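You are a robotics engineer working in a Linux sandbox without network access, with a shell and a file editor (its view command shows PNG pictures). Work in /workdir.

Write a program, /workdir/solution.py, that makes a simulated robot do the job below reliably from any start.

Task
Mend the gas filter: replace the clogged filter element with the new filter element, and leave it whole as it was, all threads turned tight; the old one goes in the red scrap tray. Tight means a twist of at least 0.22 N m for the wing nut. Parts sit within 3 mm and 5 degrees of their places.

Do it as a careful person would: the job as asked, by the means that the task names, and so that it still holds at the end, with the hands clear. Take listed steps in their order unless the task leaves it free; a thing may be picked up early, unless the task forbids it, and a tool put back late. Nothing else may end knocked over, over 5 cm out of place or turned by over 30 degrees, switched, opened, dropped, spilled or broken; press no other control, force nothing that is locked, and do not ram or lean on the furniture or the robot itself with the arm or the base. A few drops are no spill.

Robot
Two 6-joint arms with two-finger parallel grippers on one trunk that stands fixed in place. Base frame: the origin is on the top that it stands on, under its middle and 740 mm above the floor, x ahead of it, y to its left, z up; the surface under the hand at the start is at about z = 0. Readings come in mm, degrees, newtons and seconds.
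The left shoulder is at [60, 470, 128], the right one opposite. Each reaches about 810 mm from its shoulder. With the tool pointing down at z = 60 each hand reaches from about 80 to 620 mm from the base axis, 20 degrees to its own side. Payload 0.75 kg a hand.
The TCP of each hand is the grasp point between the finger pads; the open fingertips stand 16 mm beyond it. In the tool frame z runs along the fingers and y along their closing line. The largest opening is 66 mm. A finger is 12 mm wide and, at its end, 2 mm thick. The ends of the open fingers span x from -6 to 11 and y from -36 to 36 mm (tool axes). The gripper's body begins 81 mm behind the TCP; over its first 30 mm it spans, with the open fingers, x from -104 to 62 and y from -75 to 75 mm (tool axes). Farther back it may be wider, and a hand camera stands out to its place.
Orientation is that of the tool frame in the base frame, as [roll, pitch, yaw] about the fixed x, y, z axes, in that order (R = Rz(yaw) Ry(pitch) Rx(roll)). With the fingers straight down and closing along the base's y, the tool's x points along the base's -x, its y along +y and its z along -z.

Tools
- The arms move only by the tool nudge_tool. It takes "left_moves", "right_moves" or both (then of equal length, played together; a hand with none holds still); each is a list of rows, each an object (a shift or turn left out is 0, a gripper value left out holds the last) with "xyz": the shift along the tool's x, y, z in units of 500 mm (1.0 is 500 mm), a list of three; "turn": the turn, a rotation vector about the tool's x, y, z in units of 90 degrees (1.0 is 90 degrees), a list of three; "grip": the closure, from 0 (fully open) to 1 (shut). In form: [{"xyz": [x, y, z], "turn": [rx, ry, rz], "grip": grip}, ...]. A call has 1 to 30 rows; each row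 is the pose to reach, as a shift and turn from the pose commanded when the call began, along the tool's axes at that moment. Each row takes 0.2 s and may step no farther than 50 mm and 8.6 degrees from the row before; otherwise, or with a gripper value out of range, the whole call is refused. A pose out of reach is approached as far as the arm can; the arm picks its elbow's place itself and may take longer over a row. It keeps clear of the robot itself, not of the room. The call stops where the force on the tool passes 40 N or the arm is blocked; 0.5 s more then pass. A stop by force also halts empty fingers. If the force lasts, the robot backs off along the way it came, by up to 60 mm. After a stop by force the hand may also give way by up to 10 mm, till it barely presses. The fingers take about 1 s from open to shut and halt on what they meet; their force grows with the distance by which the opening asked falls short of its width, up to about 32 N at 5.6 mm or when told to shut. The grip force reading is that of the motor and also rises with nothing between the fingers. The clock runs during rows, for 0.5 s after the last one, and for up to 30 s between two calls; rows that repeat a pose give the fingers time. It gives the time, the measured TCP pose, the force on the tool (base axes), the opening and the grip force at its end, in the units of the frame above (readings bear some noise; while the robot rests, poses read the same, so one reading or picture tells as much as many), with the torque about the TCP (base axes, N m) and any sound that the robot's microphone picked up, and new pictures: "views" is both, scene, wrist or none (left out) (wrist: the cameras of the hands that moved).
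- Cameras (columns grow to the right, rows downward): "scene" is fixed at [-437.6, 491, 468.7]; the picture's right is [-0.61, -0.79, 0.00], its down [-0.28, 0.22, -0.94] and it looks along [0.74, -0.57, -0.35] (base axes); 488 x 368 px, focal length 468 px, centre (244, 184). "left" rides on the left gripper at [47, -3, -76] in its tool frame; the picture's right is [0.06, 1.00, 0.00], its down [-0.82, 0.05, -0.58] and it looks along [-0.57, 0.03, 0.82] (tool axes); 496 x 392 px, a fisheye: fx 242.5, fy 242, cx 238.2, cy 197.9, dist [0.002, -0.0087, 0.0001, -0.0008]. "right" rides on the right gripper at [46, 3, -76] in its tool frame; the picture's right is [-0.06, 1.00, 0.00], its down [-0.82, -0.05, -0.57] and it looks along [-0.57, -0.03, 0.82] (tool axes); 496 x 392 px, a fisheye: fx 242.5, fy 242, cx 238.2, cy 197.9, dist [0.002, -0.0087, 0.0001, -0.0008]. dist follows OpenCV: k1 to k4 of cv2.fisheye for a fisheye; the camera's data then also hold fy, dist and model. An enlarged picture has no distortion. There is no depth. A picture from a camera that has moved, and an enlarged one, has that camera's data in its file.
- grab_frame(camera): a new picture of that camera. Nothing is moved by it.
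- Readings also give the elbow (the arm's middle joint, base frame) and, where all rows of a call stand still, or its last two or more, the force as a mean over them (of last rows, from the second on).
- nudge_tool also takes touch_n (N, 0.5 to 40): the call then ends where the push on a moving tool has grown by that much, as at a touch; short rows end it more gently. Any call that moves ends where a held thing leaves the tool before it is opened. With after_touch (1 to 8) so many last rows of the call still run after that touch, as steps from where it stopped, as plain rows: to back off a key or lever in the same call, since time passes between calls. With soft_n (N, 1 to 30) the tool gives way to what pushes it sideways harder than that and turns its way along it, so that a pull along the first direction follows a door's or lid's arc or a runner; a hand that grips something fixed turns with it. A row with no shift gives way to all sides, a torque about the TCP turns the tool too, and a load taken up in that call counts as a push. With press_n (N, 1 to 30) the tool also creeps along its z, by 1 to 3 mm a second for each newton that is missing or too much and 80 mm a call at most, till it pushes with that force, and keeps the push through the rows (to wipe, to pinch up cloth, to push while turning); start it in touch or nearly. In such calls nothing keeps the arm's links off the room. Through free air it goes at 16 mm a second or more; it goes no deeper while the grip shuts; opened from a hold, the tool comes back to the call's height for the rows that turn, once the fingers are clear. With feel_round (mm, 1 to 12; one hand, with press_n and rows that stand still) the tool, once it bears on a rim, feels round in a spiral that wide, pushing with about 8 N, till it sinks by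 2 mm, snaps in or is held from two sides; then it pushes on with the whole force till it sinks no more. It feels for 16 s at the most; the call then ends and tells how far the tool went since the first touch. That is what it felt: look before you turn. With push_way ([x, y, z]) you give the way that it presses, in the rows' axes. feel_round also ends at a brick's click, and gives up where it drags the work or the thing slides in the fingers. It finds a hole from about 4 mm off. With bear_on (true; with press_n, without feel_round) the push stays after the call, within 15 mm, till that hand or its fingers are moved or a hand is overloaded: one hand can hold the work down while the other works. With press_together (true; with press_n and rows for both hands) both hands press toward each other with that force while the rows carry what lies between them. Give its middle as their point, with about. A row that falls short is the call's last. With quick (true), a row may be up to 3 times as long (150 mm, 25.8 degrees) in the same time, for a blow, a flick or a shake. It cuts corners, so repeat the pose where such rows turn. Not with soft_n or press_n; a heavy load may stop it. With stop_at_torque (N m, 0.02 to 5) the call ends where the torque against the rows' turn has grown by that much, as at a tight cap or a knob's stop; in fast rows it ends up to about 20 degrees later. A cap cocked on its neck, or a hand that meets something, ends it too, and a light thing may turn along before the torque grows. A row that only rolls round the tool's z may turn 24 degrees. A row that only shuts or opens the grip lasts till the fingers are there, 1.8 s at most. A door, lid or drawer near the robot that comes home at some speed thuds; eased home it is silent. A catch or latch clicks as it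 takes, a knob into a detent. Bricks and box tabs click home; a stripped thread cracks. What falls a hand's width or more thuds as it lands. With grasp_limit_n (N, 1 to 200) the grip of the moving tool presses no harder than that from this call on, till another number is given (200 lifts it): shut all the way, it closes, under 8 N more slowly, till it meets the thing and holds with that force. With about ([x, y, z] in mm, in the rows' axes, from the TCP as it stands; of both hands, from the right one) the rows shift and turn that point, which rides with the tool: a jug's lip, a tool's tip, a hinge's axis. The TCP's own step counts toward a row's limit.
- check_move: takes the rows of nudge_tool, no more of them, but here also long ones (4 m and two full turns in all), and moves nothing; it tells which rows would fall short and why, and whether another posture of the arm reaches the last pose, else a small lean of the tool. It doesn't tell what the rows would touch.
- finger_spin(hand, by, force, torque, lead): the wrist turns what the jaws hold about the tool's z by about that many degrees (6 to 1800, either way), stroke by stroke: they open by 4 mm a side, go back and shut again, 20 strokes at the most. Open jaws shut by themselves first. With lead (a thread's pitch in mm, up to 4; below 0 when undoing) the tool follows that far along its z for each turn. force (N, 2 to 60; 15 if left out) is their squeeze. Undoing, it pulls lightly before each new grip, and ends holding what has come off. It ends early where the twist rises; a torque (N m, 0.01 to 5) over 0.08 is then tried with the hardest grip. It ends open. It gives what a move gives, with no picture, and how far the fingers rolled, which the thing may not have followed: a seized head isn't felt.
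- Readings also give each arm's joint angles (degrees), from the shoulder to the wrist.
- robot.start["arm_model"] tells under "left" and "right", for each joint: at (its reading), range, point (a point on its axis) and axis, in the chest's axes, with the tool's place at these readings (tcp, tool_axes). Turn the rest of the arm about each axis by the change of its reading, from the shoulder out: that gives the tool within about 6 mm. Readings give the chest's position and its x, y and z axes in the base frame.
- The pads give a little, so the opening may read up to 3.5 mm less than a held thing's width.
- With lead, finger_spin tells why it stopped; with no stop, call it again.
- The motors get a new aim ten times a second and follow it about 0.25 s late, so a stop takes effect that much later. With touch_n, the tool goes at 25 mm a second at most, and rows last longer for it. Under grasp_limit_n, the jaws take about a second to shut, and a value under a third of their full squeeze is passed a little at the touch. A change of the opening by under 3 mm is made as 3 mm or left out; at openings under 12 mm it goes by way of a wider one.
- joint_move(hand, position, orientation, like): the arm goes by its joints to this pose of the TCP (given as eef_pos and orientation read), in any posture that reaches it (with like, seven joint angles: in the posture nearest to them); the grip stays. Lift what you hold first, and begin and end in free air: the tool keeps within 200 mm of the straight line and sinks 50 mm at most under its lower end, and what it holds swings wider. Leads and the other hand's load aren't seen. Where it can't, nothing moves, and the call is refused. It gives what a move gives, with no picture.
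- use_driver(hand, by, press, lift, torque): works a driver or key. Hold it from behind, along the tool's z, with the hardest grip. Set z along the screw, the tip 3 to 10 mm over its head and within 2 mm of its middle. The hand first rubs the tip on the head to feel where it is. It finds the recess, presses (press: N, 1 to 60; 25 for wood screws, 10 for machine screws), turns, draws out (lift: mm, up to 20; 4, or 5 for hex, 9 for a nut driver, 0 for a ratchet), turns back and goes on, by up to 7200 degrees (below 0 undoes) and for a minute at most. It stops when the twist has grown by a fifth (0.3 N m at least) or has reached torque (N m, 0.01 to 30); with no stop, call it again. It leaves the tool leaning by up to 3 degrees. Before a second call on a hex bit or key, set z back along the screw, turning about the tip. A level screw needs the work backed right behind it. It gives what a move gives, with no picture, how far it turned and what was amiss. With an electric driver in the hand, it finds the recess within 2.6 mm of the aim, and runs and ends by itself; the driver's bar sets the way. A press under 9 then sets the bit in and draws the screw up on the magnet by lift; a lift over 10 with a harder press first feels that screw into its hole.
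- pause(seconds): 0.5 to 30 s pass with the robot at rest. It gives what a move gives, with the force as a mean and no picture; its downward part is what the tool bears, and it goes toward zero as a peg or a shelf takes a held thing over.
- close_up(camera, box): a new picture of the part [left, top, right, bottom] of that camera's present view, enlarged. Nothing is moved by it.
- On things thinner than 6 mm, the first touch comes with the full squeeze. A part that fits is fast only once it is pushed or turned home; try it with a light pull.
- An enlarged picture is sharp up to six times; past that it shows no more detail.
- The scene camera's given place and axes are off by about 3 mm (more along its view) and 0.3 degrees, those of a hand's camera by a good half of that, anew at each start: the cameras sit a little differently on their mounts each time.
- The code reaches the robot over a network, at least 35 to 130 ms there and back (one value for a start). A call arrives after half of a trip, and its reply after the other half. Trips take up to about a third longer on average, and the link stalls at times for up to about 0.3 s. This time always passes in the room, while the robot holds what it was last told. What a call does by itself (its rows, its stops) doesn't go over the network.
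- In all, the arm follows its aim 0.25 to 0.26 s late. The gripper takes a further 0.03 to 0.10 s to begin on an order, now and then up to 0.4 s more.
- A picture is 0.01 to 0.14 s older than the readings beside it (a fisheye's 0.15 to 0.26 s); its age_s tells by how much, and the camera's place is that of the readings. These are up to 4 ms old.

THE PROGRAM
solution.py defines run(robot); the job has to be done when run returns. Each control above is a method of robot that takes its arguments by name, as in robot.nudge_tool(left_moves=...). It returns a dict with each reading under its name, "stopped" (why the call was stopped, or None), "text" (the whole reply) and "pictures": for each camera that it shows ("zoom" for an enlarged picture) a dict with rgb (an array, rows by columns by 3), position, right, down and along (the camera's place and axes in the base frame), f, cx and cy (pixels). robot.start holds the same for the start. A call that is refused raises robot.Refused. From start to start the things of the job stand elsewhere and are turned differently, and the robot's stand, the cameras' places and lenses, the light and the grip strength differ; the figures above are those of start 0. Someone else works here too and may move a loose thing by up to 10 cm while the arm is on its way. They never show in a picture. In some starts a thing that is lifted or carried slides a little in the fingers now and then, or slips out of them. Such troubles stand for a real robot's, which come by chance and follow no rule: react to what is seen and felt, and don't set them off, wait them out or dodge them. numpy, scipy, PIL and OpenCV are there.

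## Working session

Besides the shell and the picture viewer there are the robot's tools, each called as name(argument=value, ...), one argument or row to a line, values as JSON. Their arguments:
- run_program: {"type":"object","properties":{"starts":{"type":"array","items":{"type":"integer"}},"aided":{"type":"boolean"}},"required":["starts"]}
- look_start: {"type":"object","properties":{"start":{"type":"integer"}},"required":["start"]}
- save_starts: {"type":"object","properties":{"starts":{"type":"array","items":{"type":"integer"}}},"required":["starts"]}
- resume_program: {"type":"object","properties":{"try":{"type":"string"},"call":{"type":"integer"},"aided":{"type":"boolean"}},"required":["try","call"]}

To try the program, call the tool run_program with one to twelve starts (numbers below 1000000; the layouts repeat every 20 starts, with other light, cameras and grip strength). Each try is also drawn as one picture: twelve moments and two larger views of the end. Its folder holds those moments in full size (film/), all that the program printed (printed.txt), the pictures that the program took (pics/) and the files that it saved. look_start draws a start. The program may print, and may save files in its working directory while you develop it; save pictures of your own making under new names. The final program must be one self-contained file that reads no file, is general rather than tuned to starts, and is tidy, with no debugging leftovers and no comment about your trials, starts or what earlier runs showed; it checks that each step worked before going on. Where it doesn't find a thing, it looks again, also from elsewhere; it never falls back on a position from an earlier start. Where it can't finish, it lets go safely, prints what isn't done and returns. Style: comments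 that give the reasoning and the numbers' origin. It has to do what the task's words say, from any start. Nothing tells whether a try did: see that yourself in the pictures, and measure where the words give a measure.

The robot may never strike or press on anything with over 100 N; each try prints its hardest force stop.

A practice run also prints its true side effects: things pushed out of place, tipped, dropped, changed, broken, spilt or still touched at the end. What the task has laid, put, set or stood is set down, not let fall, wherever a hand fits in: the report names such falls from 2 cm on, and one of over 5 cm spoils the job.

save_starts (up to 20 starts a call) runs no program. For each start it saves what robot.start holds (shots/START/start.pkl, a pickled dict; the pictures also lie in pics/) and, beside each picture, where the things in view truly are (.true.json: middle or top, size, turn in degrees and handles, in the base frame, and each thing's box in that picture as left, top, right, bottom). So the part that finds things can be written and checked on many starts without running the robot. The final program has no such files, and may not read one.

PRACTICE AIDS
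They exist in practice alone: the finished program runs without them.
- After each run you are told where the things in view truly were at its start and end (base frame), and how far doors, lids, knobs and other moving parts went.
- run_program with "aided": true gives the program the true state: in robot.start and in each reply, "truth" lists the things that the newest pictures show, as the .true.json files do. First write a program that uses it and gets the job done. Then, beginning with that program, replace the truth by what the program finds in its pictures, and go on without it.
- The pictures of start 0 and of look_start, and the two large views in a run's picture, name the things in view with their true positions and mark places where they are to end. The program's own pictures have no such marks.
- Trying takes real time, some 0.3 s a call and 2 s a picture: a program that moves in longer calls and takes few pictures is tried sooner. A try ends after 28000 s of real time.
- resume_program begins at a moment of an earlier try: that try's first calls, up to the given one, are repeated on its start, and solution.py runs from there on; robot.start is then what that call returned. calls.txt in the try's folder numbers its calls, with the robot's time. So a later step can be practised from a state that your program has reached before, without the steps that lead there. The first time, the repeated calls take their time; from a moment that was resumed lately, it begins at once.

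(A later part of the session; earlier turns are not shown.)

```bash
cd /workdir && cat src/40_hand.py
```

```text
# ---------------------------------------------------------------- one arm

class Trouble(Exception):
    """A step did not work."""


class Chain:
    """The six turning joints of an arm, from robot.start['arm_model']."""
    USED = [0, 1, 3, 4, 5, 6]   # the third of the seven readings is a joint that this arm lacks

    def __init__(self, start, side):
        model, chest = start['arm_model'][side], np.array(start['chest position'])
        self.zero, self.limits = np.array(model['at'])[self.USED], np.array(model['range'])[self.USED]
        self.points, self.axes = np.array(model['point'])[self.USED] + chest, np.array(model['axis'])[self.USED]
        self.axes /= np.linalg.norm(self.axes, axis=1)[:, None]
        u, _, vt = np.linalg.svd(np.array(model['tool_axes']).T)
        self.tcp, self.tool = np.array(model['tcp']) + chest, u @ vt

    def forward(self, q):
        """The TCP, the tool's axes, and their change per degree of each joint."""
        turn, shift, axes, points = np.eye(3), np.zeros(3), [], []
        for axis, point, joint in zip(self.axes, self.points, rotation(self.axes * (q - self.zero)[:, None])):
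            axes.append(turn @ axis)
            points.append(turn @ point + shift)
            turn, shift = turn @ joint, shift + turn @ (point - joint @ point)
        tcp = turn @ self.tcp + shift
        return tcp, turn @ self.tool, np.r_[np.radians(np.cross(axes, tcp - np.array(points))).T, np.array(axes).T]

    def inverse(self, tcp, axes, q):
        """The joints for that pose, from q on; None where it is out of reach."""
        q = np.array(q, float)
        for _ in range(60):
            p, turn, jacobian = self.forward(q)
            miss = np.r_[tcp - p, rotvec(axes @ turn.T)]
            if np.abs(miss).max() < 1e-3:
                return q
            step = np.linalg.solve(jacobian.T @ jacobian + 1e-4 * np.eye(6), jacobian.T @ miss)
            q += step * min(1, 20 / np.abs(step).max())
            q[2] = max(q[2], 14)   # the elbow is straight at 11 degrees, and must not be bent the wrong way
        return None


class Hand:
    """Moves one hand to true poses. The readings are off by up to 12 degrees and 15 mm, but mostly by fixed
    offsets of the joints, which are learnt from the hand camera's pictures of the valve (see `learn`)."""

    # What is learnt, and how large it may be: six joint offsets, a shift of the arm, one of the tool,
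    # and the sag of shoulder and elbow with the reach.
    ERROR_SIZE = np.array([4, 2, 2, 6, 5, 5, 20, 20, 8, 0.7, 0.7, 0.7, 0.4, 0.4])
    PLAY = np.array([0.05, 0.04, 0.04, 0.06, 0.06, 0.2])   # what is left over, degrees a joint

    def __init__(self, robot, side):
        self.robot, self.side, self.chain = robot, side, Chain(robot.start, side)
        self.errors, self.play, self.sightings = np.zeros(len(self.ERROR_SIZE)), np.zeros(6), []
        # Friction leaves each joint behind its command by up to `band`; `slack` is by how much just now.
        self.band, self.slack = np.array([0.15, 0.6, 0.27, 0.18, 0.13, 0.1]), np.zeros(6)
        self.note(robot.start)
        first = View(robot.start['pictures'][side])
        self.gain, self.lens = first.gain, first
        self.mount, self.mount_axes = self.read_axes.T @ (first.pos - self.read_pos), self.read_axes.T @ first.axes

    # ---- readings

    def note(self, reply):
        key = self.side + '_'
        self.read_pos = np.array(reply[key + 'eef_pos'], float)
        self.read_axes = Rotation.from_euler('xyz', reply[key + 'orientation'], degrees=True).as_matrix()
        self.force, self.torque = np.array(reply[key + 'wrist_force']), np.array(reply[key + 'ft_torque'])
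        self.opening, self.reply = reply[key + 'gripper_width'], reply
        self.q = np.array(reply[key + 'joint angles'])[Chain.USED]
        self._sharpen()
        return reply

    def _sharpen(self):
        """The joints read to 0.1 degree, nearly 1 mm at the hand; the pose reads finer, so take them from it."""
        q = self.chain.inverse(self.read_pos, self.read_axes, self.q)
        if q is not None and np.abs(q - self.q).max() < 2:
            self.q = q
        self.pos, self.axes, _ = self.true_pose(self.q + self.play)

    def true_pose(self, q):
        """The true TCP and axes at these joint readings, and their change with each learnt error."""
        e, (p, _, _) = self.errors, self.chain.forward(q)
        reach = np.hypot(*(p - self.chain.points[0])[:2]) / 400 - 1
        p, axes, jacobian = self.chain.forward(q + e[:6] + np.r_[0, e[12:] * reach, 0, 0, 0])
        slope = np.c_[jacobian, np.eye(6, 3), np.eye(6, 3) @ axes, jacobian[:, 1:3] * reach]
        return p + e[6:9] + axes @ e[9:12], axes, slope

    def joints_for(self, pos, axes, near=None):
        """The joint readings at which the hand truly has that pose; None where it is out of reach."""
        e, near = self.errors, self.q if near is None else near
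        q = self.chain.inverse(pos - e[6:9] - axes @ e[9:12], axes, near + e[:6])
        if q is None:
            return None
        reach = np.hypot(*(self.chain.forward(q - e[:6])[0] - self.chain.points[0])[:2]) / 400 - 1
        return q - e[:6] - np.r_[0, e[12:] * reach, 0, 0, 0] - self.play

    def posture(self, pos, axes):
        """The joint readings for a pose that points about downward, whatever the arm's pose is now."""
        out = pos - self.errors[6:9] - 200 * axes[:, 2] - self.chain.points[1]
        if np.linalg.norm(out) > 605:   # the wrist, 200 mm behind the TCP, gets no farther from the shoulder
            return None
        heading = np.degrees(np.arctan2(out[1], out[0]))
        q = self.joints_for(pos, axes, np.array([heading, 15, 70, 0, 90, wrap(heading - yaw_of(axes))]))
        return None if q is None else np.r_[q[:5], wrap(q[5])]

    def reaches(self, pos, axes):
        """Whether the arm gets there with its joints clear of their limits and the elbow bent by 36 degrees;
        a straighter arm does not settle where it is sent."""
        q, (low, high) = self.posture(pos, axes), self.chain.limits.T
        return q is not None and q[2] > 36 and (q > low + 3).all() and (q < high - 3).all()

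    def learn(self, pos, axes, information):
        """Takes in a sighting of the hand's true pose and fits the errors to all sightings so far."""
        self.sightings.append((self.q.copy(), pos, axes, np.linalg.inv(information)))
        for _ in range(4 if len(self.sightings) < 6 else 2):
            normal, pull = np.diag(1 / self.ERROR_SIZE ** 2), -self.errors / self.ERROR_SIZE ** 2
            for q, seen_pos, seen_axes, blur in self.sightings:
                p, turn, slope = self.true_pose(q)
                miss = np.r_[seen_pos - p, rotvec(seen_axes @ turn.T)]
                loose = slope[:, :6] * self.PLAY ** 2
                weight = np.linalg.inv(blur + loose @ slope[:, :6].T)
                trust = 1 / (1 + miss @ weight @ miss / 30) if len(self.sightings) > 3 else 1
                normal, pull = normal + trust * slope.T @ weight @ slope, pull + trust * slope.T @ weight @ miss
            self.errors = self.errors + np.linalg.solve(normal, pull)
        self.play = loose.T @ weight @ miss   # what the newest sighting still differs by holds for here and now
        self._sharpen()

    # ---- pictures

    def view_from(self, view, pos, axes):
        view = copy.copy(view)
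        view.pos, view.axes = pos + axes @ self.mount, axes @ self.mount_axes
        return view

    def here(self, view):
        return self.view_from(view, self.pos, self.axes)

    def look(self, points=None, margin=10):
        """A picture of the hand's camera, placed at its true pose; with points, enlarged to show these."""
        self.rest()   # a picture is up to 0.26 s older than the readings
        if points is None:
            reply = self.robot.grab_frame(camera=self.side)
        else:
            pixels = self.here(self.lens).project(points)
            low = np.clip(pixels.min(0) - margin, 0, self.lens.size - 40)
            high = np.clip(pixels.max(0) + margin, low + 40, self.lens.size)
            reply = self.robot.close_up(camera=self.side, box=[int(v) for v in (*low, *high)])
        view = View(next(iter(reply['pictures'].values())), self.gain)
        self.gain = view.gain
        return self.here(view)

    def rest(self, seconds=0.5):
        self.note(self.robot.pause(seconds=seconds))

    # ---- moves

    def nudge(self, rows, **options):
        reply = self.note(self.robot.nudge_tool(**{self.side + '_moves': rows}, **options))
        if reply['stopped']:   # the robot then takes the measured pose as its command
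            self.slack = np.zeros(6)
            if 'left the tool' in reply['stopped']:
                raise Trouble('a part slipped out of the fingers')
        return reply

    def row(self, pos, axes):
        """The row that leads from the pose read now to another pose in the readings' frame."""
        return {'xyz': list(self.read_axes.T @ (pos - self.read_pos) / 500),
                'turn': list(rotvec(self.read_axes.T @ axes) / 90)}

    def step(self, pos, axes, pace=25, **options):
        """One straight move, `pace` mm a row at most. Each joint is told to go farther by its slack."""
        start = self.q.copy()
        goal = self.joints_for(pos, axes)
        near = self.joints_for(0.9 * pos + 0.1 * self.pos, rotation(0.1 * rotvec(self.axes @ axes.T)) @ axes, goal)
        if goal is None or near is None:
            raise Trouble('a place is out of reach')
        change = goal - start
        way = np.sign(np.where(np.abs(change) > 2, goal - near, change))
        wanted = ramp(np.abs(change), 0.03, 0.12)   # smaller changes drown in the motors' jitter
        command = change + wanted * (way * self.band - self.slack)
        end = self.row(*self.chain.forward(start + command)[:2])
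        shift, turn = np.array(end['xyz']), np.array(end['turn'])
        n = int(np.clip(np.ceil(max(np.linalg.norm(shift) * 500 / pace, np.linalg.norm(turn) * 90 / 7)), 1, 30))
        self.play = self.play * (0.8 if np.abs(change).max() < 3 else 0)
        reply = self.nudge([{'xyz': list(shift * k / n), 'turn': list(turn * k / n)} for k in range(1, n + 1)],
                           **options)
        went = self.q - start
        slack = self.slack + command - went
        if reply['stopped']:
            return reply['stopped']
        turned_back = (np.abs(change) > 0.3) & (np.abs(change).max() < 8) & (way * self.slack < -0.5 * self.band)
        self.band += 0.2 * turned_back * (np.clip((slack - self.slack) * way / 2, 0.05, 1.2) - self.band)
        ran = (went * way > 0.25) | (np.abs(change) > 2)
        self.slack = np.where(ran, way * self.band, np.clip(slack, -self.band, self.band))
        return None

    def go(self, pos, axes, within=3.0, z_within=None, tries=10, pace=25):
        """Through free air to a pose. Each move lands about 1 mm off at random, so it is repeated till it is good."""
        held_back = 0
        for k in range(tries + 1):
            miss, askew = pos - self.pos, np.linalg.norm(rotvec(axes @ self.axes.T))
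            far = np.linalg.norm(miss)
            if apart(pos, self.pos) < within and abs(miss[2]) < (z_within or within) and askew < max(0.8, within / 2):
                return
            if k > 1 and far > 6: log('      miss', k, miss, self.force, self.q)
            # Friction alone reads up to 15 N; more than that against the move, twice running, is an obstacle.
            held_back = (held_back + 1) * (k > 0 and far > 4 and self.force @ miss < -18 * far)
            if held_back > 1 or (k < tries and self.step(pos, axes, pace)):
                raise Trouble('the hand met something on its way')
        if far > within + 6 or askew > 5:
            raise Trouble('the hand did not get where it was sent')

    def may_go(self, pos, axes):
        """Whether the robot's own body leaves room for that pose, and for 5 mm below it."""
        pos, axes, _ = self.chain.forward(self.posture(pos, axes))
        text = self.robot.check_move(**{self.side + '_moves': [self.row(pos - UP * 5, axes)]})['text']
        if 'every' not in text: log('      may_go', text)
        return "robot's body" not in text and 'no clear posture' not in text

    def press(self, newtons, way, rows=6):
        """Lets the hand creep that way till it pushes with that force, for 0.2 s a row."""
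        self.nudge([{}] * rows, press_n=newtons, push_way=list(self.axes.T @ way))
        self.slack = np.zeros(6)

    def relax(self):
        """Takes the slack out of the commands. Else the joints creep on, the shoulder by up to 5 mm at the hand."""
        self.nudge([self.row(*self.chain.forward(self.q - self.slack)[:2])])
        self.slack = np.zeros(6)

    def roll(self, angle, pace=22.5, **options):
        """Turns the wrist, clockwise seen from above. Such long rows may move the TCP by 2 mm at most."""
        arc = np.radians(abs(angle)) * np.linalg.norm(options.get('about', 0))
        n = int(np.ceil(max(abs(angle) / pace, arc / 1.9)))
        self.play = self.play * 0.8
        return self.nudge([{'turn': [0, 0, angle * k / n / 90]} for k in range(1, n + 1)], **options)['stopped']

    def set_opening(self, width, **options):
        return self.nudge([{'grip': float(np.clip(1 - width / 66, 0, 1))}], **options)
```

```bash
cd /workdir && cat src/60_carry.py
```

```text
# ---------------------------------------------------------------- picking up and putting down

FLAT = 22.5   # the nut's hub has eight flats: it sits in the jaws with the wings this far off the tool's x
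NUT_X = 2.5   # where the hub is held along the tool's x
MOST_LEAN = 35   # about the closing line; at 42 degrees the hand's body meets the table


class Carrier(Finder):
    """Picks things up, keeps track of how they lie in the fingers, and puts them down."""

    def foot(self):
        return self.hand.pos + self.hand.axes @ self.held.grip[0]

    def yaw_of_held(self):
        return np.degrees(np.arctan2(*(self.hand.axes @ self.held.grip[1])[1::-1, 0]))

    def pose_of_held(self, foot, yaw):
        """The hand's pose at which the held thing stands upright with its foot there, as far as a lean allows."""
        origin, axes = self.held.grip
        lean = rotvec(swing(axes[:, 2], -UP))
        hand_axes = upright(yaw) @ rotation(lean * MOST_LEAN / max(np.linalg.norm(lean), MOST_LEAN))
        return foot - hand_axes @ origin, hand_axes

    def close_on(self, thing):
        """Shuts the fingers, and tells whether they came to rest at the thing's width."""
        hand = self.hand
        hand.relax()
        hand.set_opening(0, grasp_limit_n=thing.squeeze)
        show(hand, '  shut on ' + thing.name)
        if abs(hand.opening - thing.width) > 1.6:
            hand.set_opening(min(66, thing.width + 26))
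            return False
        if thing.pose(thing.place, thing.yaw)[1][:, 2] @ hand.axes[:, 2] > 0:
            thing.tilt *= -1   # an element's ends are alike: the one toward the hand counts as its top
        thing.place, axes = thing.pose(thing.place, thing.yaw)
        thing.grip = (hand.axes.T @ (thing.place - hand.pos) * [1, 0, 1], hand.axes.T @ axes)   # the jaws centre it
        self.held, thing.tilt = thing, 0
        return True

    def still_held(self):
        """Measures how the held thing lies in the fingers, for it may have slid; False if it is not seen there."""
        hand, thing = self.hand, self.held
        origin, axes = thing.grip
        view = hand.look((cylinder(thing.radius + 6, -3, thing.height) @ axes.T + origin) @ hand.axes.T + hand.pos)
        if abs(hand.opening - thing.width) > 5:
            return False
        view = hand.view_from(view, np.zeros(3), np.eye(3))
        middle = thing.height * 0.5 * axes[:, 2]

        def pose(x):
            turn = rotation(x[3:])
            return origin + middle + x[:3] - turn @ middle, turn @ axes

        def fit_from(dx, dz, sigma, reaches):
            return Fit(lambda x: placed(view, thing.shape, *pose(x)), [dx, 0, dz, 0, 0, 0], sigma, reaches)
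        # The jaws fix y and the turn about x. A slide is believed only if it fits clearly better than none.
        fit = fit_from(0, 0, [1, 0.5, 1, 0.3, 0.5, 5], (8, 4, 3, 2))
        slid = max((fit_from(dx, dz, [3, 1, 3, 0.3, 3, 8], (16, 10, 5, 3, 2))
                    for dz in (0, 3, 6, 9) for dx in (0, -2, 2, -4, 4)), key=lambda f: f.hits.sum())
        log('   ', fit.x, fit.hits, slid.x, slid.hits)
        if slid.hits.sum() > 1.15 * fit.hits.sum():
            fit = slid
        log('grip ' + thing.name, fit.x, 'origin', pose(fit.x)[0], fit.hits, fit.shares, fit.spread, fit=fit, data=keep_data(view, thing.grip))
        if fit.hits.sum() < 60:   # a thing that is there gives 80 to 400
            return False
        thing.grip = pose(fit.x)
        return True

    def check_grip(self):
        if not self.still_held():
            raise Trouble('the %s slipped in the fingers' % self.held.name)

    def let_go(self):
        """Opens the fingers and draws them up past the thing's top."""
        hand, thing = self.hand, self.held
        thing.place, thing.yaw = self.foot(), self.yaw_of_held()
        self.held = None
        hand.set_opening(min(66, thing.width + 20))
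        hand.go(hand.pos - hand.axes[:, 2] * (thing.height - thing.tips + 14), hand.axes, within=4, pace=8)

    def reach_for(self, thing, opening):
        """Brings the open fingers round the thing, on the stud or wherever it now stands. Tells whether it
        was still there at the last look."""
        hand, offset = self.hand, np.array([NUT_X if thing is self.nut else PAD_X, 0, TIP])
        if thing.on_stud:
            axes = upright(thing.yaw)
            self.travel(self.stud, axes)
            self.sight_valve()
            hand.set_opening(opening)
            hand.go(thing.place + UP * (thing.height + 6) - axes @ offset, axes, within=1.5)
        else:
            hand.set_opening(66)
            self.find(thing)
            # Close to something tall, the hand leans about its closing line; the jaws then still stand upright.
            yaws, leans = YAWS, (0, 10, -10, 20, -20, 30, -30)
            if thing is self.nut:
                yaws = sorted(wrap(thing.yaw + np.array([-FLAT, FLAT, 180 - FLAT, 180 + FLAT])), key=abs)
            elif thing.tilt:   # on its side: leaning one way now and the other way later stands it up
                yaws, leans = (thing.yaw, thing.yaw + 180), (MOST_LEAN, -MOST_LEAN)
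            options = [upright(yaw) @ rotation([0, lean, 0]) for lean in leans for yaw in yaws]
            tips = thing.place + UP * thing.tips
            _, axes = self.best_pose([(tips - a @ offset, a) for a in options], opening, but=[thing, self.stand])
            self.travel(thing.place, axes)
            planned = thing.place
            for _ in range(3):   # the look from close by counts
                before = thing.place
                self.move_to(before + UP * (thing.height + 12) - axes @ offset, axes, within=2)
                if not self.measure(thing, before) or apart(thing.place, planned) > 15:
                    return False
                if apart(thing.place, before) < 4:
                    break
            hand.set_opening(opening)
        lies_flat = thing is self.washer and thing.place[2] < PEG_FOOT - 5   # then the tips go down to the table
        height = 2 if lies_flat else thing.tips - 8 * (abs(thing.tilt) > 45)     # on its side: past its widest
        height += 5 * np.sin(np.radians(lean_of(axes)))   # a leaning fingertip's corner is lower than its middle
        hand.go(thing.place + UP * height - axes @ offset, axes, within=1.2, pace=8)
        if lies_flat:
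            hand.press(2, -UP)
        return True

    def take(self, thing):
        """Picks a thing up and lifts it clear."""
        hand, parked = self.hand, False
        for _ in range(6):
            if not (self.reach_for(thing, min(66, thing.width + 26)) and self.close_on(thing)):
                if thing.on_stud:
                    self.travel(self.stud, hand.axes)
                    self.seen_on_stud(thing)
                continue
            clear = STUD_TOP + 8 if thing.on_stud else thing.place[2] + 15
            thing.on_stud, axes = False, hand.axes
            for _ in range(8):   # in short steps, each set right sideways: it slides up a stud
                if self.foot()[2] < clear - 3:
                    hand.step(hand.pos + at_height(thing.place, min(clear, self.foot()[2] + 15)) - self.foot(), axes, 5)
            askew = angle_between(thing.grip[1][:, 2], -UP)
            self.check_grip()
            if askew < 5 or thing is self.washer or parked:
                return
            self.park()   # to take it again with the hand upright, as suits the stud best
            parked = True
        raise Trouble('the %s could not be picked up' % thing.name)

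    def set_down(self, place, axes):
        """Lowers the held thing till it stands at that place, with the hand at these axes, and lets go."""
        hand, (origin, thing_axes) = self.hand, self.held.grip
        rim = self.held.radius * np.linalg.norm((axes @ thing_axes)[:2, 2])   # tilted, it lands on its edge
        pos = place + UP * rim - axes @ origin
        self.move_to(pos + UP * 8, axes, within=4, pace=15)
        hand.press(4, -UP, rows=8)
        show(hand, '  set down, foot %s, over %.1f' % (self.foot(), hand.pos[2] - pos[2]))
        if hand.pos[2] > pos[2] + 8:
            raise Trouble('the %s did not get down to its place' % self.held.name)
        self.let_go()

    def bare_place(self):
        """Goes over a roomy place near the valve, where the hand can work upright, and sees that it is bare."""
        room = self.room
        reach = apart(room.points, self.hand.chain.points[0])
        handy = (reach > 230) & (reach < 520) & (room.points[..., 0] > 50) & (apart(room.points, np.zeros(3)) > 160)
        for _ in range(4):
            # The open fingers need 70 mm round them; the hand's body, 80 mm up, needs 130 from all that is as tall.
            heights = room.heights(self.columns())
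            free, roomy = (ndimage.distance_transform_edt(heights <= top) * Room.CELL for top in (0, 80))
            score = np.minimum(free, 70) + 0.5 * np.minimum(roomy, 130) - 0.1 * apart(room.points, self.stud)
            score += 1000 * handy
            place = room.points[np.unravel_index(score.argmax(), score.shape)]
            log('park', place, room.at(free, place), room.at(roomy, place))
            self.travel(place + [45, 0, 0])   # beyond it, so that the held thing does not hide it
            near = apart(room.points, place) < 36
            if self.hand.look().match('teal', room.points[near]).mean() > 0.9:
                return place
            room.bare[near] = False   # something has been put there meanwhile
        raise Trouble('no bare place was found on the table')

    def park(self):
        """Stands the held thing on bare table."""
        thing, place = self.held, self.bare_place()
        _, axes = self.best_pose([self.pose_of_held(place, yaw) for yaw in YAWS], 66)
        self.travel(place, axes)
        self.check_grip()
        self.set_down(place, self.pose_of_held(place, yaw_of(axes))[1])
        if not self.measure(thing, at_height(thing.place, 0)):
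            raise Trouble('the %s does not stand where it was put' % thing.name)

    def lay_down(self):
        """Feels down to the table with a thing that lies askew in the fingers, and lets go. With the hand
        leaning, a washer that has swung on edge comes to lie flat."""
        hand, thing, place = self.hand, self.held, self.bare_place()
        options = [upright(yaw) @ rotation([0, 25 * (thing is self.washer), 0]) for yaw in YAWS]
        pos, axes = self.best_pose([self.pose(place + UP * 10, axes) for axes in options], 66)
        self.travel(place, axes)
        self.move_to(pos + UP * 30, axes)
        hand.press(5, -UP, rows=20)
        self.let_go()
        thing.place = place

    def lower_over(self, axis, yaw, entry, seat):
        """Lowers the held thing over a pin at `axis`, till its foot is at `seat`. Its hole meets the pin
        with the foot at `entry`. Returns whether it went on."""
        hand = self.hand
        pos, axes = self.pose_of_held(at_height(axis, entry + 3), yaw)
        hand.go(pos, axes, within=1.5, pace=8)
        hand.go(pos, axes, within=0.6, z_within=1.5, tries=5, pace=8)
        log('  over pin', self.foot() - at_height(axis, entry))
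        # It is sent 4 mm past the entry, so on a rim it bears with 7 N at most; then the hand feels round a spiral.
        wanted = self.foot()[2]
        for k in range(12):
            stride = min(2.5, wanted - (entry - 4))
            wanted -= stride
            wiggle = about_z(135 * k) @ [0.25 * (k - 2), 0, 0] * (stride < 0.1)
            hand.step(at_height(pos + wiggle, hand.pos[2] - stride), axes, pace=2)
            log('  lower', k, self.foot() - at_height(axis, entry), 'F', hand.force, 'w', hand.opening)
            if self.foot()[2] < entry - 2.5:
                break
        else:
            hand.go(pos + UP * 6, axes, pace=8)
            return False
        while wanted > seat - 1.4:
            stride = min(8, wanted - seat + 1.5)
            wanted -= stride
            hand.step(at_height(pos, hand.pos[2] - stride), axes, pace=3)
            log('  on', self.foot() - at_height(axis, seat), 'F', hand.force, 'w', hand.opening)
        return True
```

```bash
cd /workdir && grep -n "" runs/033_start154/dbg.txt | sed -n '1,400p' | awk '/\[1[2-6][0-9]\]/ || /MISHAP/' | cut -c1-230 | head -70; cat dev/main.py | head -80
```

```text
25:[38] measure washer stand [ 327.51 -207.63   -1.23   -2.72] [ 0.51  0.23 -1.23] [167] [1.] [0.08 0.08 0.34 0.1 ] fits/014_measure.jpg data/015_measure.pkl
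49:[122]   shut on wing nut pos [279.87  30.97 127.37] rot [  0.31   0.08 -77.51] F [-1.7 -3.2  0.1] T [ 0.06  0.   -0.01] w 12.9 30.1 q6 144.26 t 161.3 
50:[123]   rolled pos [278.07  37.53 128.  ] rot [ -0.06  -0.19 102.06] F [-3.1 -7.3  0.5] T [ 0.21  0.01 -0.04] w 12.9 30.6 q6 -34.86 t 163.7 
51:[129]   shut on wing nut pos [279.42  32.41 125.07] rot [  0.1    0.01 -78.31] F [-0.4 -3.2 -0.1] T [0.18 0.03 0.02] w 12.9 29.9 q6 145.17 t 171.7 
52:[130]   rolled pos [278.39  35.84 125.89] rot [  0.12  -0.19 101.08] F [ -5.5 -13.2  -0.2] T [ 0.23 -0.04 -0.04] w 12.9 30.2 q6 -34.02 t 174.0 
53:[131]   pulled 0.2 pos [278.52  36.1  126.05] rot [ -0.1    0.62 101.44] F [ -6.8 -14.8 -12.2] T [ 0.31 -0.03  0.01] w 12.9 30.3 q6 -34.38 t 176.7 
54:[137]   shut on wing nut pos [279.64  30.58 124.87] rot [ -0.1   -0.37 -79.01] F [1.2 3.9 0.5] T [-0.02  0.03  0.02] w 12.9 30.0 q6 145.86 t 184.5 
55:[138]   rolled pos [278.1   38.14 125.39] rot [ -0.12   0.19 100.25] F [ 0.5 -0.2  0.2] T [ 0.27  0.06 -0.05] w 12.9 29.8 q6 -33.03 t 186.7 
56:[139]   pulled 0.2 pos [278.11  38.2  125.56] rot [ -0.32   0.83 100.62] F [ -4.3  -9.2 -14.1] T [ 0.34 -0.04 -0.03] w 12.9 30.0 q6 -33.4 t 189.3 
57:[145]   shut on wing nut pos [279.47  31.   128.07] rot [  0.13  -0.1  -80.21] F [-1.3 -2.8  0.2] T [ 0.09 -0.01 -0.01] w 12.9 30.3 q6 147.04 t 197.1 
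58:[146]   rolled pos [282.33  33.62 128.31] rot [  0.27  -0.29 -10.82] F [ -6.8 -12.8  -2.5] T [ 0.19 -0.03 -0.04] w 12.9 29.7 q6 77.51 t 198.5 
59:[147]   pulled 0.2 pos [282.47  33.92 128.55] rot [ -0.79   0.16 -10.64] F [ -6.6 -15.5 -12.3] T [ 0.25 -0.1  -0.03] w 12.9 29.8 q6 77.32 t 201.1 
60:[152]   shut on wing nut pos [281.84  33.76 131.3 ] rot [  0.49  -0.12 -10.73] F [0.7 1.5 1.2] T [-0.16  0.1   0.02] w 12.9 30.1 q6 77.41 t 206.8 
61:[153]   rolled pos [275.92  34.78 133.2 ] rot [ -0.07  -1.22 168.67] F [4.1 6.4 8.6] T [ 0.01  0.1  -0.07] w 2.2 30.1 q6 -101.47 t 209.0 
62:[154]   pulled 34.0 pos [276.35  35.17 167.22] rot [ -0.24  -1.64 169.01] F [ -6.9 -14.3  -4.7] T [ 0.16 -0.07 -0.03] w 2.2 30.0 q6 -101.82 t 211.6 
63:[157] park [390. -75.   0.] 72.11 130.86 
64:[162]   >> check_move None ['every row is in reach'] 
65:[162] best_pose -0.0 lean 0.5 score 33.5 33.5 
66:[165] MISHAP the wing nut slipped in the fingers 
67:[166]   recover pos [391.   -72.73 157.36] rot [ 0.64 -0.    0.19] F [ 9.6 11.6  0.8] T [ 0.11 -0.01  0.03] w 2.2 29.8 q6 50.35 t 225.5 
68:[169] park [390. -75.   0.] 72.11 130.86 
104:[232] MISHAP not found: wing nut 
139:[287] MISHAP not found: wing nut 
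169:[340] MISHAP not found: wing nut 
195:[389] MISHAP not found: wing nut 
227:[441] MISHAP not found: wing nut 
254:[490] MISHAP not found: wing nut 
282:[543] MISHAP not found: wing nut 
def run(robot):
    robot=Spy(robot)
    job=Job(robot);_state['job']=job
    try:
        job.mend()
    except Exception as e:
        log(traceback.format_exc());print('CRASH',repr(e)[:200])
```

```bash
cd /workdir && cat src/50_job.py
```

```text
# ---------------------------------------------------------------- getting about and finding things

TRAVEL = 135   # the fingertips, or a held part's foot, cross the table at this height: the filter is 122 high
YAWS = (0, 20, -20, 45, -45, 70, -70, 90, 110, 135, 160, 180)   # for round things, the handiest first


class Finder:
    """Moves the right hand about the table, and finds the things on it with that hand's camera."""

    def __init__(self, robot):
        self.robot = robot
        self.hand, self.other = Hand(robot, 'right'), Hand(robot, 'left')
        self.stud = self.valve_axes = None
        self.room, self.surveyed = Room(), False
        self.nut, self.washer, self.bowl = wing_nut(), fibre_washer(), filter_bowl()
        self.old, self.new = clogged_element(), new_element()
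        self.stand, self.tray = washer_stand(), scrap_tray()
        self.things = [self.nut, self.washer, self.bowl, self.old, self.new, self.stand, self.tray]
        self.held = None

    # ---- the valve, and the hand's true pose

    def on_valve(self, points):
        return np.asarray(points, float) @ self.valve_axes.T + self.stud

    def valve_yaw(self):
        return wrap(rotvec(self.valve_axes)[2], 180)

    def guess_valve(self, view):
        """The valve's stud and turn from one picture, roughly: round each green patch, try the plate's
        outline at every turn. It should be teal outside, not teal inside and brass beside the coil."""
        def rim(out):
            return np.array([[x, y, 4] for x in (-50 - out, 50 + out) for y in np.linspace(-70, 120, 10)]
                            + [[x, y, 4] for x in np.linspace(-45, 45, 5) for y in (-75 - out, 125 + out)])
        brass = np.array([[x, y, 46] for x in (-10, 0, 10) for y in (36, 42, 48)])
        offsets = np.array([[x, y, 0] for x in range(-20, 21, 8) for y in range(-20, 21, 8)])
        guesses = []
        for blob in view.blobs(colour('green', view.rgb) > 0.5, least=40)[:4]:
            coil = at_height(view.on_plane(blob.mean(0), 70)[0], 0)
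            for yaw in range(0, 360, 5):
                axes = about_z(yaw)
                studs = coil - axes @ [0, 72, 0] + offsets
                score = sum(weight * view.match(name, studs[:, None] + points @ axes.T).mean(1) for weight, name, points
                            in ((1, 'teal', rim(7)), (1, 'grey', rim(-7)), (0.5, 'yellow', brass)))
                guesses.append((score.max(), studs[score.argmax()], yaw))
        return max(guesses, key=lambda g: g[0])[1:] if guesses else None

    def find_valve(self):
        """Finds the valve in a first picture, and anchors all later places to it."""
        hand = self.hand
        view = hand.look()
        guess = self.guess_valve(view)
        if guess is None:
            return False
        stud, yaw = guess
        # The hand's tilt is unknown so far: try several, turning the camera about the valve.
        fits = [Fit(lambda x: placed(view.moved(x, stud), VALVE, stud, about_z(yaw)), [0, 0, 0, *tilt, 0],
                    [40, 40, 40, 12, 12, 12], (12, 8, 5, 3, 2))
                for tilt in ((0, 0), (7, 0), (-7, 0), (0, 7), (0, -7))]
        fit = max(fits, key=lambda f: f.hits.sum())
        log('find_valve', stud, yaw, fit.x, fit.hits, fit.shares, fit=fit)
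        if fit.shares[0] < 0.6 or fit.hits[1:].sum() < 25:
            return False
        # Of the hand's pose, the picture corrects tilt and height; place and heading stay as read.
        turn = rotation(fit.x[3:])
        pos, axes = stud + fit.x[:3] + turn @ (hand.pos - stud), turn @ hand.axes
        back = about_z(-rotvec(turn)[2])
        self.stud, self.valve_axes = at_height(hand.pos + back @ (stud - pos), 0), back @ about_z(yaw)
        hand.learn(at_height(hand.pos, pos[2]), back @ axes, np.diag(1 / np.array([4, 4, 4, 1, 1, 1]) ** 2.0))
        return True

    def sight_valve(self, reaches=(8, 4, 3, 2), sigma=(3, 1.5)):
        """Measures the hand's pose against the valve and learns from it. Returns by how many mm it was off,
        or None if the valve's outline was not seen."""
        hand = self.hand
        view = hand.look(self.on_valve(np.r_[VALVE[0][0], [[0, 0, 110]]]))
        pivot = hand.pos
        fit = Fit(lambda x: placed(view.moved(x, pivot), VALVE, self.stud, self.valve_axes), np.zeros(6),
                  np.repeat(sigma, 3), reaches)
        log('sight', fit.x, fit.hits, fit.spread, fit=fit)
        if fit.hits[0] < 50 or fit.hits.sum() < 90:
            return None
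        hand.learn(pivot + fit.x[:3], rotation(fit.x[3:]) @ hand.axes, fit.information)
        return np.linalg.norm(fit.x[:3])

    def measure_fingers(self):
        """The camera sits up to 4 mm off its given place on the hand; the fingertips show where it is."""
        hand = self.hand
        shape = finger_shape(hand.opening, 14)
        view = hand.look(np.concatenate([solid for solid, *_ in shape]) @ hand.axes.T + hand.pos, margin=18)
        view = hand.view_from(view, np.zeros(3), np.eye(3))
        fit = Fit(lambda x: placed(view.moved(np.r_[x, 0, 0, 0], np.zeros(3)), shape, np.zeros(3)), np.zeros(3),
                  [3, 3, 3], (40, 25, 12, 6, 3))
        log('fingers', fit.x, fit.hits, fit.spread, fit=fit)
        if fit.hits.min() < 30 or fit.spread.max() > 0.5:
            return False
        hand.mount = hand.mount + fit.x
        return True

    def prepare(self):
        """Clears the left hand away, finds the valve and learns how far the right arm's readings are off."""
        hand, other = self.hand, self.other
        if other.pos[1] < 400:
            other.go(np.array([270, 440, max(other.pos[2], 300)]), DOWN, within=20)
        hand.set_opening(24)
        for x, y, yaw in ((220, -300, -30), (220, -300, -70), (260, -360, -30), (190, -150, 150), (200, -200, 0)):
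            hand.go(np.array([x, y, 295.]), upright(yaw), within=10)
            if self.measure_fingers():   # it needs bare table behind the fingers
                break
        else:
            raise Trouble('the fingertips were not seen')
        hand.set_opening(66)
        for x, y in ((190, -150), (230, -110), (150, -100), (260, -200), (150, -220)):
            hand.go(np.array([x, y, 295.]), DOWN, within=10)
            if self.find_valve():
                break
        else:
            raise Trouble('the valve was not found')
        good = 0
        for offset, yaw in (((0, 0, 215), 0), ((-10, -60, 175), 50), ((0, 0, 145), 100), ((0, -30, 160), -60),
                            ((0, 0, 145), 0), ((-20, -40, 170), 20), ((0, 0, 145), 60), ((0, 0, 145), 0)):
            self.move_to(*self.pose(self.on_valve(offset), upright(yaw)), within=6)
            off = self.sight_valve((40, 25, 12, 6, 3, 2) if good < 2 else (20, 10, 5, 3, 2), (10, 4))
            good += off is not None
            log('errors', hand.errors)
            if good >= 5 and off is not None and off < 2:
                break
        else:
            raise Trouble('the arm could not be measured against the valve')
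        for thing in (self.old, self.bowl, self.washer, self.nut):
            thing.place, thing.yaw, thing.on_stud = at_height(self.stud, thing.seat), self.valve_yaw(), True

    # ---- getting about

    def pose(self, point, axes=DOWN, offset=(PAD_X, 0, TIP)):
        """The hand's pose that brings `offset` (in the tool frame) to that point, with these axes or, where the
        point is far, leaning outward just enough."""
        out = at_height(point - self.hand.chain.points[0], 0)
        for lean in range(0, 50, 2):
            leaning = rotation(lean * np.cross(out / np.linalg.norm(out), UP)) @ axes
            if self.hand.reaches(point - leaning @ offset, leaning):
                return point - leaning @ offset, leaning
        return point - axes @ offset, axes

    def turn_to(self, pos, axes):
        """How far the hand yaws on its way to a pose, going the way round that the wrist's stops allow."""
        q = self.hand.posture(pos, axes)
        if q is None:
            raise Trouble('a place is out of reach')
        return (q[0] - q[5]) - (self.hand.q[0] - self.hand.q[5])

    def move_to(self, pos, axes, **options):
        """Straight to a pose. A long turn goes in halves, since a move takes the shorter way round."""
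        hand, turn = self.hand, self.turn_to(pos, axes)
        if abs(turn) > 150:
            hand.step(hand.pos, hand.axes @ about_z(-turn / 2))
        hand.go(pos, axes, **options)

    def travel(self, point, axes=DOWN):
        """Ends over the point. The hand sweeps 128 mm round the TCP, so it gives the mast that wide a berth."""
        to_mast = apart(np.linspace(self.hand.pos, point, 16), np.zeros(3))
        if to_mast.min() < min(128, to_mast[0] - 15, to_mast[-1] - 15):
            self.cross_to(np.array([180.0, 0, 0]), DOWN)
        self.cross_to(point, axes)

    def cross_to(self, point, axes):
        """Up, and straight across at a height that clears the valve and the leaflet."""
        hand = self.hand
        offset = self.held.grip[0] if self.held else np.array([PAD_X, 0, TIP])
        now, height = hand.pos + hand.axes @ offset, max(TRAVEL + max(TIP - offset[2], 0), point[2])
        way = np.linspace(at_height(now, 0), at_height(point, 0), 16)
        turn = self.turn_to(*self.pose(at_height(point, height), axes, offset))
        swept = np.array([(hand_points(66) - offset) @ upright(yaw).T + place
                          for yaw, place in zip(yaw_of(hand.axes) + np.linspace(0, turn, len(way)), way)])
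        needed = np.maximum((self.room.leaflet_height(swept, 15) - swept[..., 2]).max(1), height)
        if needed.max() > height: log('      travel higher', needed.max(), needed[-1])
        if now[2] < needed.max() - 5:
            hand.go(*self.pose(at_height(now, needed.max()), hand.axes, offset), within=5)
        if needed.max() > needed[-1]:
            self.move_to(*self.pose(at_height(point, needed.max()), axes, offset), within=6)
        self.move_to(*self.pose(at_height(point, needed[-1]), axes, offset), within=4)

    def columns(self, but=()):
        """What is known to stand on the table: the valve, the robot's mast and right arm, and the loose things."""
        fixed = [(self.on_valve([x, y, 0]), 38, 5) for x in (-22, 22) for y in range(-50, 101, 25)]
        fixed += [(self.on_valve([0, y, 0]), radius, height) for y, radius, height in
                  ((-50, 20, 46), (0, 30, 62), (0, 25, 110), (36, 25, 46), (72, 26, 86), (110, 20, 46))]
        fixed += [(np.zeros(3), 48, 70), (np.zeros(3), 30, 150), (self.hand.chain.points[0], 75, 400)]
        if self.tray.place is not None:   # its walls
            rim = [[x, y, 0] for x in range(-70, 71, 5) for y in range(-55, 56, 5) if abs(x) == 70 or abs(y) == 55]
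            fixed += [(point, 5, 30) for point in np.array(rim) @ about_z(self.tray.yaw).T + self.tray.place]
        return fixed + [(t.place, t.radius + 4, 0.1 if t in but else t.place[2] + t.height) for t in self.things
                        if t.place is not None and t is not self.held]

    def best_pose(self, poses, opening, but=()):
        """The first of these poses that keeps the hand well clear of all else, with the least lean.
        A mm of room is worth 2/3 of a degree; a pose that may touch something comes after all others."""
        heights = self.room.heights(self.columns(but))
        grown = {margin: ndimage.maximum_filter(heights, 2 * margin // Room.CELL + 1) for margin in (5, 10, 15, 20)}
        scores = []
        for pos, axes in poses:
            points = hand_points(opening) @ axes.T + pos
            clear = [margin for margin, near in grown.items()
                     if (self.room.at(near, points) <= np.maximum(points[:, 2] - margin / 2, 0.1)).all()]
            depth = (self.room.at(heights, points) - np.maximum(points[:, 2] - 3, 0.1)).max()
            room = 15 + max(clear) if clear else 0 if depth <= 0 else -60 - 2 * depth
            scores.append(room - 1.5 * np.round(lean_of(axes)))
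        for k in np.argsort(-np.array(scores), kind='stable'):
            if self.hand.reaches(*poses[k]) and self.hand.may_go(*poses[k]):
                log('best_pose', yaw_of(poses[k][1]), 'lean', lean_of(poses[k][1]), 'score', scores[k], max(scores))
                return poses[k]
        raise Trouble('a place is out of reach')

    # ---- finding things

    def spot(self, view, marks, z):
        """The likeliest places of a thing in a wide picture, by the colours of its rings, the best first."""
        name, radius, height = marks[0]
        step = max(2, radius / 3.5)
        grid = np.mgrid[-110:560:step, -520:340:step, z:z + 1].reshape(3, -1).T
        grid = grid[view.match(name, grid[:, None] + ring(radius, height, n=2)).max(1) > 0.5]
        if not len(grid):
            return []
        score = np.prod([view.match(name, grid[:, None] + ring(radius, height, n=12)).mean(1)
                         for name, radius, height in marks], axis=0)
        found = []
        while score.max() > 0.3 and len(found) < 3:
            near = apart(grid, grid[score.argmax()]) < 28
            found.append(grid[near & (score > 0.9 * score.max())].mean(0))
            log('  spot', found[-1], score.max())
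            score[near] = 0
        return found

    def wing_angle(self, view, place):
        """The turn of the nut at which its wings' long upper edges lie on the strongest edges of the picture;
        None if no wings are there."""
        edge = np.array([[side * r, 0, np.interp(r, [5, 10.9, 17], [9, 19.2, 19.2])]
                         for side in (-1, 1) for r in np.arange(7, 16.6, 0.8)])
        angles = np.arange(0, 180, 1.5)
        across = np.array([[0, y, 0] for y in (-2.2, -1.0, 1.0, 2.2)])
        points = np.einsum('aij,pkj->apki', rotation(np.outer(angles, UP)), edge[:, None] + across) + place
        rgb = view.sample(view.project(points.reshape(-1, 3))).reshape(points.shape)
        contrast = np.linalg.norm(rgb[:, :, [0, 3]] - rgb[:, :, [1, 2]], axis=-1)
        score = np.minimum(contrast, 40).mean(axis=(1, 2))
        log('  wings', angles[score.argmax()], score.max(), np.max(score[np.abs(wrap(angles - angles[score.argmax()], 180)) > 20]))
        return angles[score.argmax()] if score.max() > 22 else None   # wings give 30 to 40, all else under 20

    def measure(self, thing, guess):
        """Fits the thing's outline in an enlarged picture; if it is there, that is its place from now on.
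        The search goes 11 mm round the guess: away from the valve, two looks can differ by nearly that much."""
        view = self.hand.look(guess + cylinder(thing.radius + 14, 0, thing.height))
        places = guess + np.r_[np.zeros((1, 3)), ring(5, 0, n=6), ring(9, 0, n=10)]

        def fit_from(shape, start, reaches):
            return Fit(lambda x: placed(view, shape, *thing.pose(x[:3], x[3])), start, [6, 6, 1.2, 20],
                       [max(2, int(mm * view.scale(guess))) for mm in reaches])

        def search(shape, yaws, reach):
            rough = max((fit_from(shape, [*place, yaw], (reach, 0.6 * reach, 1)) for place in places for yaw in yaws),
                        key=lambda f: f.shares[0] + f.shares.mean())
            return fit_from(shape, [*rough.x[:2], guess[2], rough.x[3]], (reach, 0.6 * reach, 1.2, 0.6, 0))
        if thing is self.nut:
            hub = search(thing.shape[:2], [0], 3).x[:3]
            fit = fit_from(thing.shape, [*hub, self.wing_angle(view, hub) or 0], (1.2, 0.6, 0))
        elif thing.tilt:   # of an element on its side, only the silhouette against the table is used
            fit = search([(thing.shape[-1][0], '-teal', 'teal', '-teal')], range(0, 180, 30), 5)
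        else:
            fit = search(thing.shape, (0, 30, 60) if thing is self.stand else [0], 4.5)
        log('measure ' + thing.name, fit.x, fit.x[:3] - guess, fit.hits, fit.shares, fit.spread, fit=fit, data=keep_data(view, guess))
        if fit.shares[0] < 0.55 or fit.shares[:2].min() < 0.3 or fit.hits.sum() < 25 or abs(fit.x[2] - guess[2]) > 8:
            return False
        thing.place, thing.yaw = fit.x[:3], fit.x[3]
        return True

    def seen_on_stud(self, thing):
        """Looks whether the thing is on the stud, and how high. The hand must be over the valve."""
        self.sight_valve()
        seat = at_height(self.stud, thing.seat)
        view = self.hand.look(seat + cylinder(thing.radius + 8, 0, thing.height + 10))
        if thing is self.nut:   # its thread is only 6 mm long: the height is known well enough from the turns
            place = at_height(seat, np.clip(thing.place[2], NUT_SEAT, STUD_TOP))
            yaw = self.wing_angle(view, place)
            thing.on_stud = yaw is not None
        else:
            reaches = [max(2, int(mm * view.scale(seat))) for mm in (2, 1.2, 0.6)] + [2]
            fit = max((Fit(lambda x: placed(view, thing.shape[:2], x), seat + UP * up, [0.5, 0.5, 3], reaches)
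                       for up in (0, 4, 8, 12)), key=lambda f: f.hits.sum())
            log('on_stud ' + thing.name, fit.x - seat, fit.hits, fit.shares, fit=fit, data=keep_data(view, seat))
            place, yaw = fit.x, self.valve_yaw()
            thing.on_stud = fit.shares[0] > 0.55 and apart(place, seat) < 5
            if not thing.on_stud:
                return self.seen_hanging(thing)
        if thing.on_stud:
            thing.place, thing.yaw, thing.tilt = place, yaw, 0
        return thing.on_stud

    def seen_hanging(self, thing):
        """Looks whether a thing that has slipped hangs askew on the stud; the bowl can do so by up to 35 degrees."""
        seat, half = at_height(self.stud, thing.seat), UP * thing.height / 2
        view = self.hand.look(seat + cylinder(thing.radius + 24, 0, thing.height + thing.entry - thing.seat + 8))
        reaches = [max(2, int(mm * view.scale(seat))) for mm in (8, 4, 2.4, 1.2, 0.6)] + [2]
        fit = max((Fit(lambda x: placed(view, thing.shape[:2], x[:3], rotation([*x[3:], 0])),
                       [*at_height(seat, z), *tilt[:2]], [6, 6, 4, 8, 8], reaches)
                   for z in np.linspace(thing.seat + 4, thing.entry + 4, 4)
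                   for tilt in np.r_[ring(8, 0, n=3), ring(28, 0, n=8)]), key=lambda f: f.hits.sum())
        log('hanging ' + thing.name, fit.x[:3] - seat, fit.x[3:], fit.hits, fit.shares, fit=fit, data=keep_data(view, seat))
        thing.on_stud = fit.shares[0] > 0.6 and apart(fit.x[:3], seat) < 20
        if thing.on_stud:
            thing.place = fit.x[:3] + rotation([*fit.x[3:], 0]) @ half - half
            thing.yaw = wrap(np.degrees(np.arctan2(-fit.x[3], fit.x[4])), 180)
            thing.tilt = about_z(thing.yaw)[:2, 1] @ fit.x[3:]
        return thing.on_stud

    def look_for(self, thing, view):
        """Looks for a thing anywhere in a wide picture, and measures it."""
        if thing is not self.tray:
            ways = [(0, thing.marks, z) for z in ((PEG_FOOT, 0) if thing is self.washer else (0,))]
            if thing.fallen and thing in (self.old, self.new):
                ways.append((90, [(thing.marks[0][0] + ' dark', 13, 17), ('teal', 31, 17)], 1))
            for tilt, marks, z in ways:
                thing.tilt = tilt
                if any(self.measure(thing, guess) for guess in self.spot(view, marks, z)):
                    return True
            return False
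        # The tray is the one red patch of 140 by 110 mm; seen aslant, its walls add up to 30 mm.
        for blob in view.blobs(colour('red', view.rgb) > 0.5, least=600):
            middle, sides, angle = cv2.minAreaRect(view.on_plane(blob, 22)[:, :2].astype(np.float32))
            log('  tray', middle, sides)
            if 98 < min(sides) < 140 and 128 < max(sides) < 175:
                thing.place, thing.yaw = at_height(middle, 0), angle + 90 * (sides[1] > sides[0])
                return True
        return False

    def survey(self, wanted):
        """Looks over the table from several high places, till all the wanted things are found. The first time,
        it takes in four views at least, which show all of the table that the hand will cross."""
        for k, (x, y, z, yaw) in enumerate(((170, -40, 280, 0), (290, -130, 280, 0), (190, -260, 280, 0),
                                            (170, -150, 280, 150), (200, 0, 220, 90), (300, -300, 270, -40),
                                            (170, -300, 200, 150), (330, -60, 200, 60))):
            self.travel(np.array([x, y, z], float), upright(yaw))
            view = self.hand.look()
            self.room.take_in(view)
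            log('survey', k, data=keep_data(view))
            if k == 3 and not self.surveyed:
                self.room.find_leaflet()
                self.surveyed = True
            wanted = [thing for thing in wanted if not self.look_for(thing, view)]
            if self.surveyed and not wanted:
                return
        raise Trouble('not found: ' + ', '.join(thing.name for thing in wanted))

    def view_of(self, thing):
        """Goes to where the camera has a good view of the thing's last known place, and takes a wide picture."""
        place, yaw = at_height(thing.place, 0), 0
        if thing is self.tray or apart(place, np.zeros(3)) < 130:
            # The tray is far and the mast is in the way: look from the valve's side, over the fingers.
            yaw = 120 if place[1] > -60 else 160
            place -= about_z(yaw) @ [130 if thing is self.tray else 90, 0, 0]
        self.travel(place, upright(yaw))
        view = self.hand.look()
        self.room.take_in(view)
        return view

    def find(self, thing):
        """Measures the thing's place afresh, and looks for it all over the table if someone has moved it."""
        for _ in range(4):
            before, view = thing.place, self.view_of(thing)
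            if not (thing.shape and self.measure(thing, before) or self.look_for(thing, view)):
                self.survey([thing])
            if apart(thing.place, before) < 25:
                return
        raise Trouble('the %s does not stay in its place' % thing.name)
```

```bash
cd /workdir && sed -n '120,156p' runs/033_start154/calls.txt | cut -c1-420; ls runs/033_start154 | head; cat dev/dbg.py 2>/dev/null | head -120; cat build.sh
```

```text
120 159.1 s nudge_tool
121 159.9 s nudge_tool
122 161.3 s nudge_tool
123 163.7 s nudge_tool
124 165.3 s nudge_tool
125 167.7 s nudge_tool
126 168.7 s nudge_tool
127 169.5 s nudge_tool
128 170.3 s nudge_tool
129 171.7 s nudge_tool
130 174.0 s nudge_tool
131 176.7 s nudge_tool
132 177.8 s nudge_tool
133 180.3 s nudge_tool
134 181.1 s nudge_tool
135 182.2 s nudge_tool
136 183.1 s nudge_tool
137 184.5 s nudge_tool
138 186.7 s nudge_tool
139 189.3 s nudge_tool
140 190.5 s nudge_tool
141 192.9 s nudge_tool
142 193.7 s nudge_tool
143 194.7 s nudge_tool
144 195.7 s nudge_tool
145 197.1 s nudge_tool
146 198.5 s nudge_tool
147 201.1 s nudge_tool
148 202.6 s nudge_tool
149 203.3 s nudge_tool
150 204.6 s nudge_tool
151 205.4 s nudge_tool
152 206.8 s nudge_tool
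153 209.0 s nudge_tool
154 211.6 s nudge_tool
155 212.6 s nudge_tool
156 213.4 s nudge_tool
calls.txt
data
dbg.txt
film
film.png
fits
pics
printed.txt
solution.py
cd /workdir; cat src/*.py dev/hook.py $1 > solution.py; python3 -m py_compile solution.py
```

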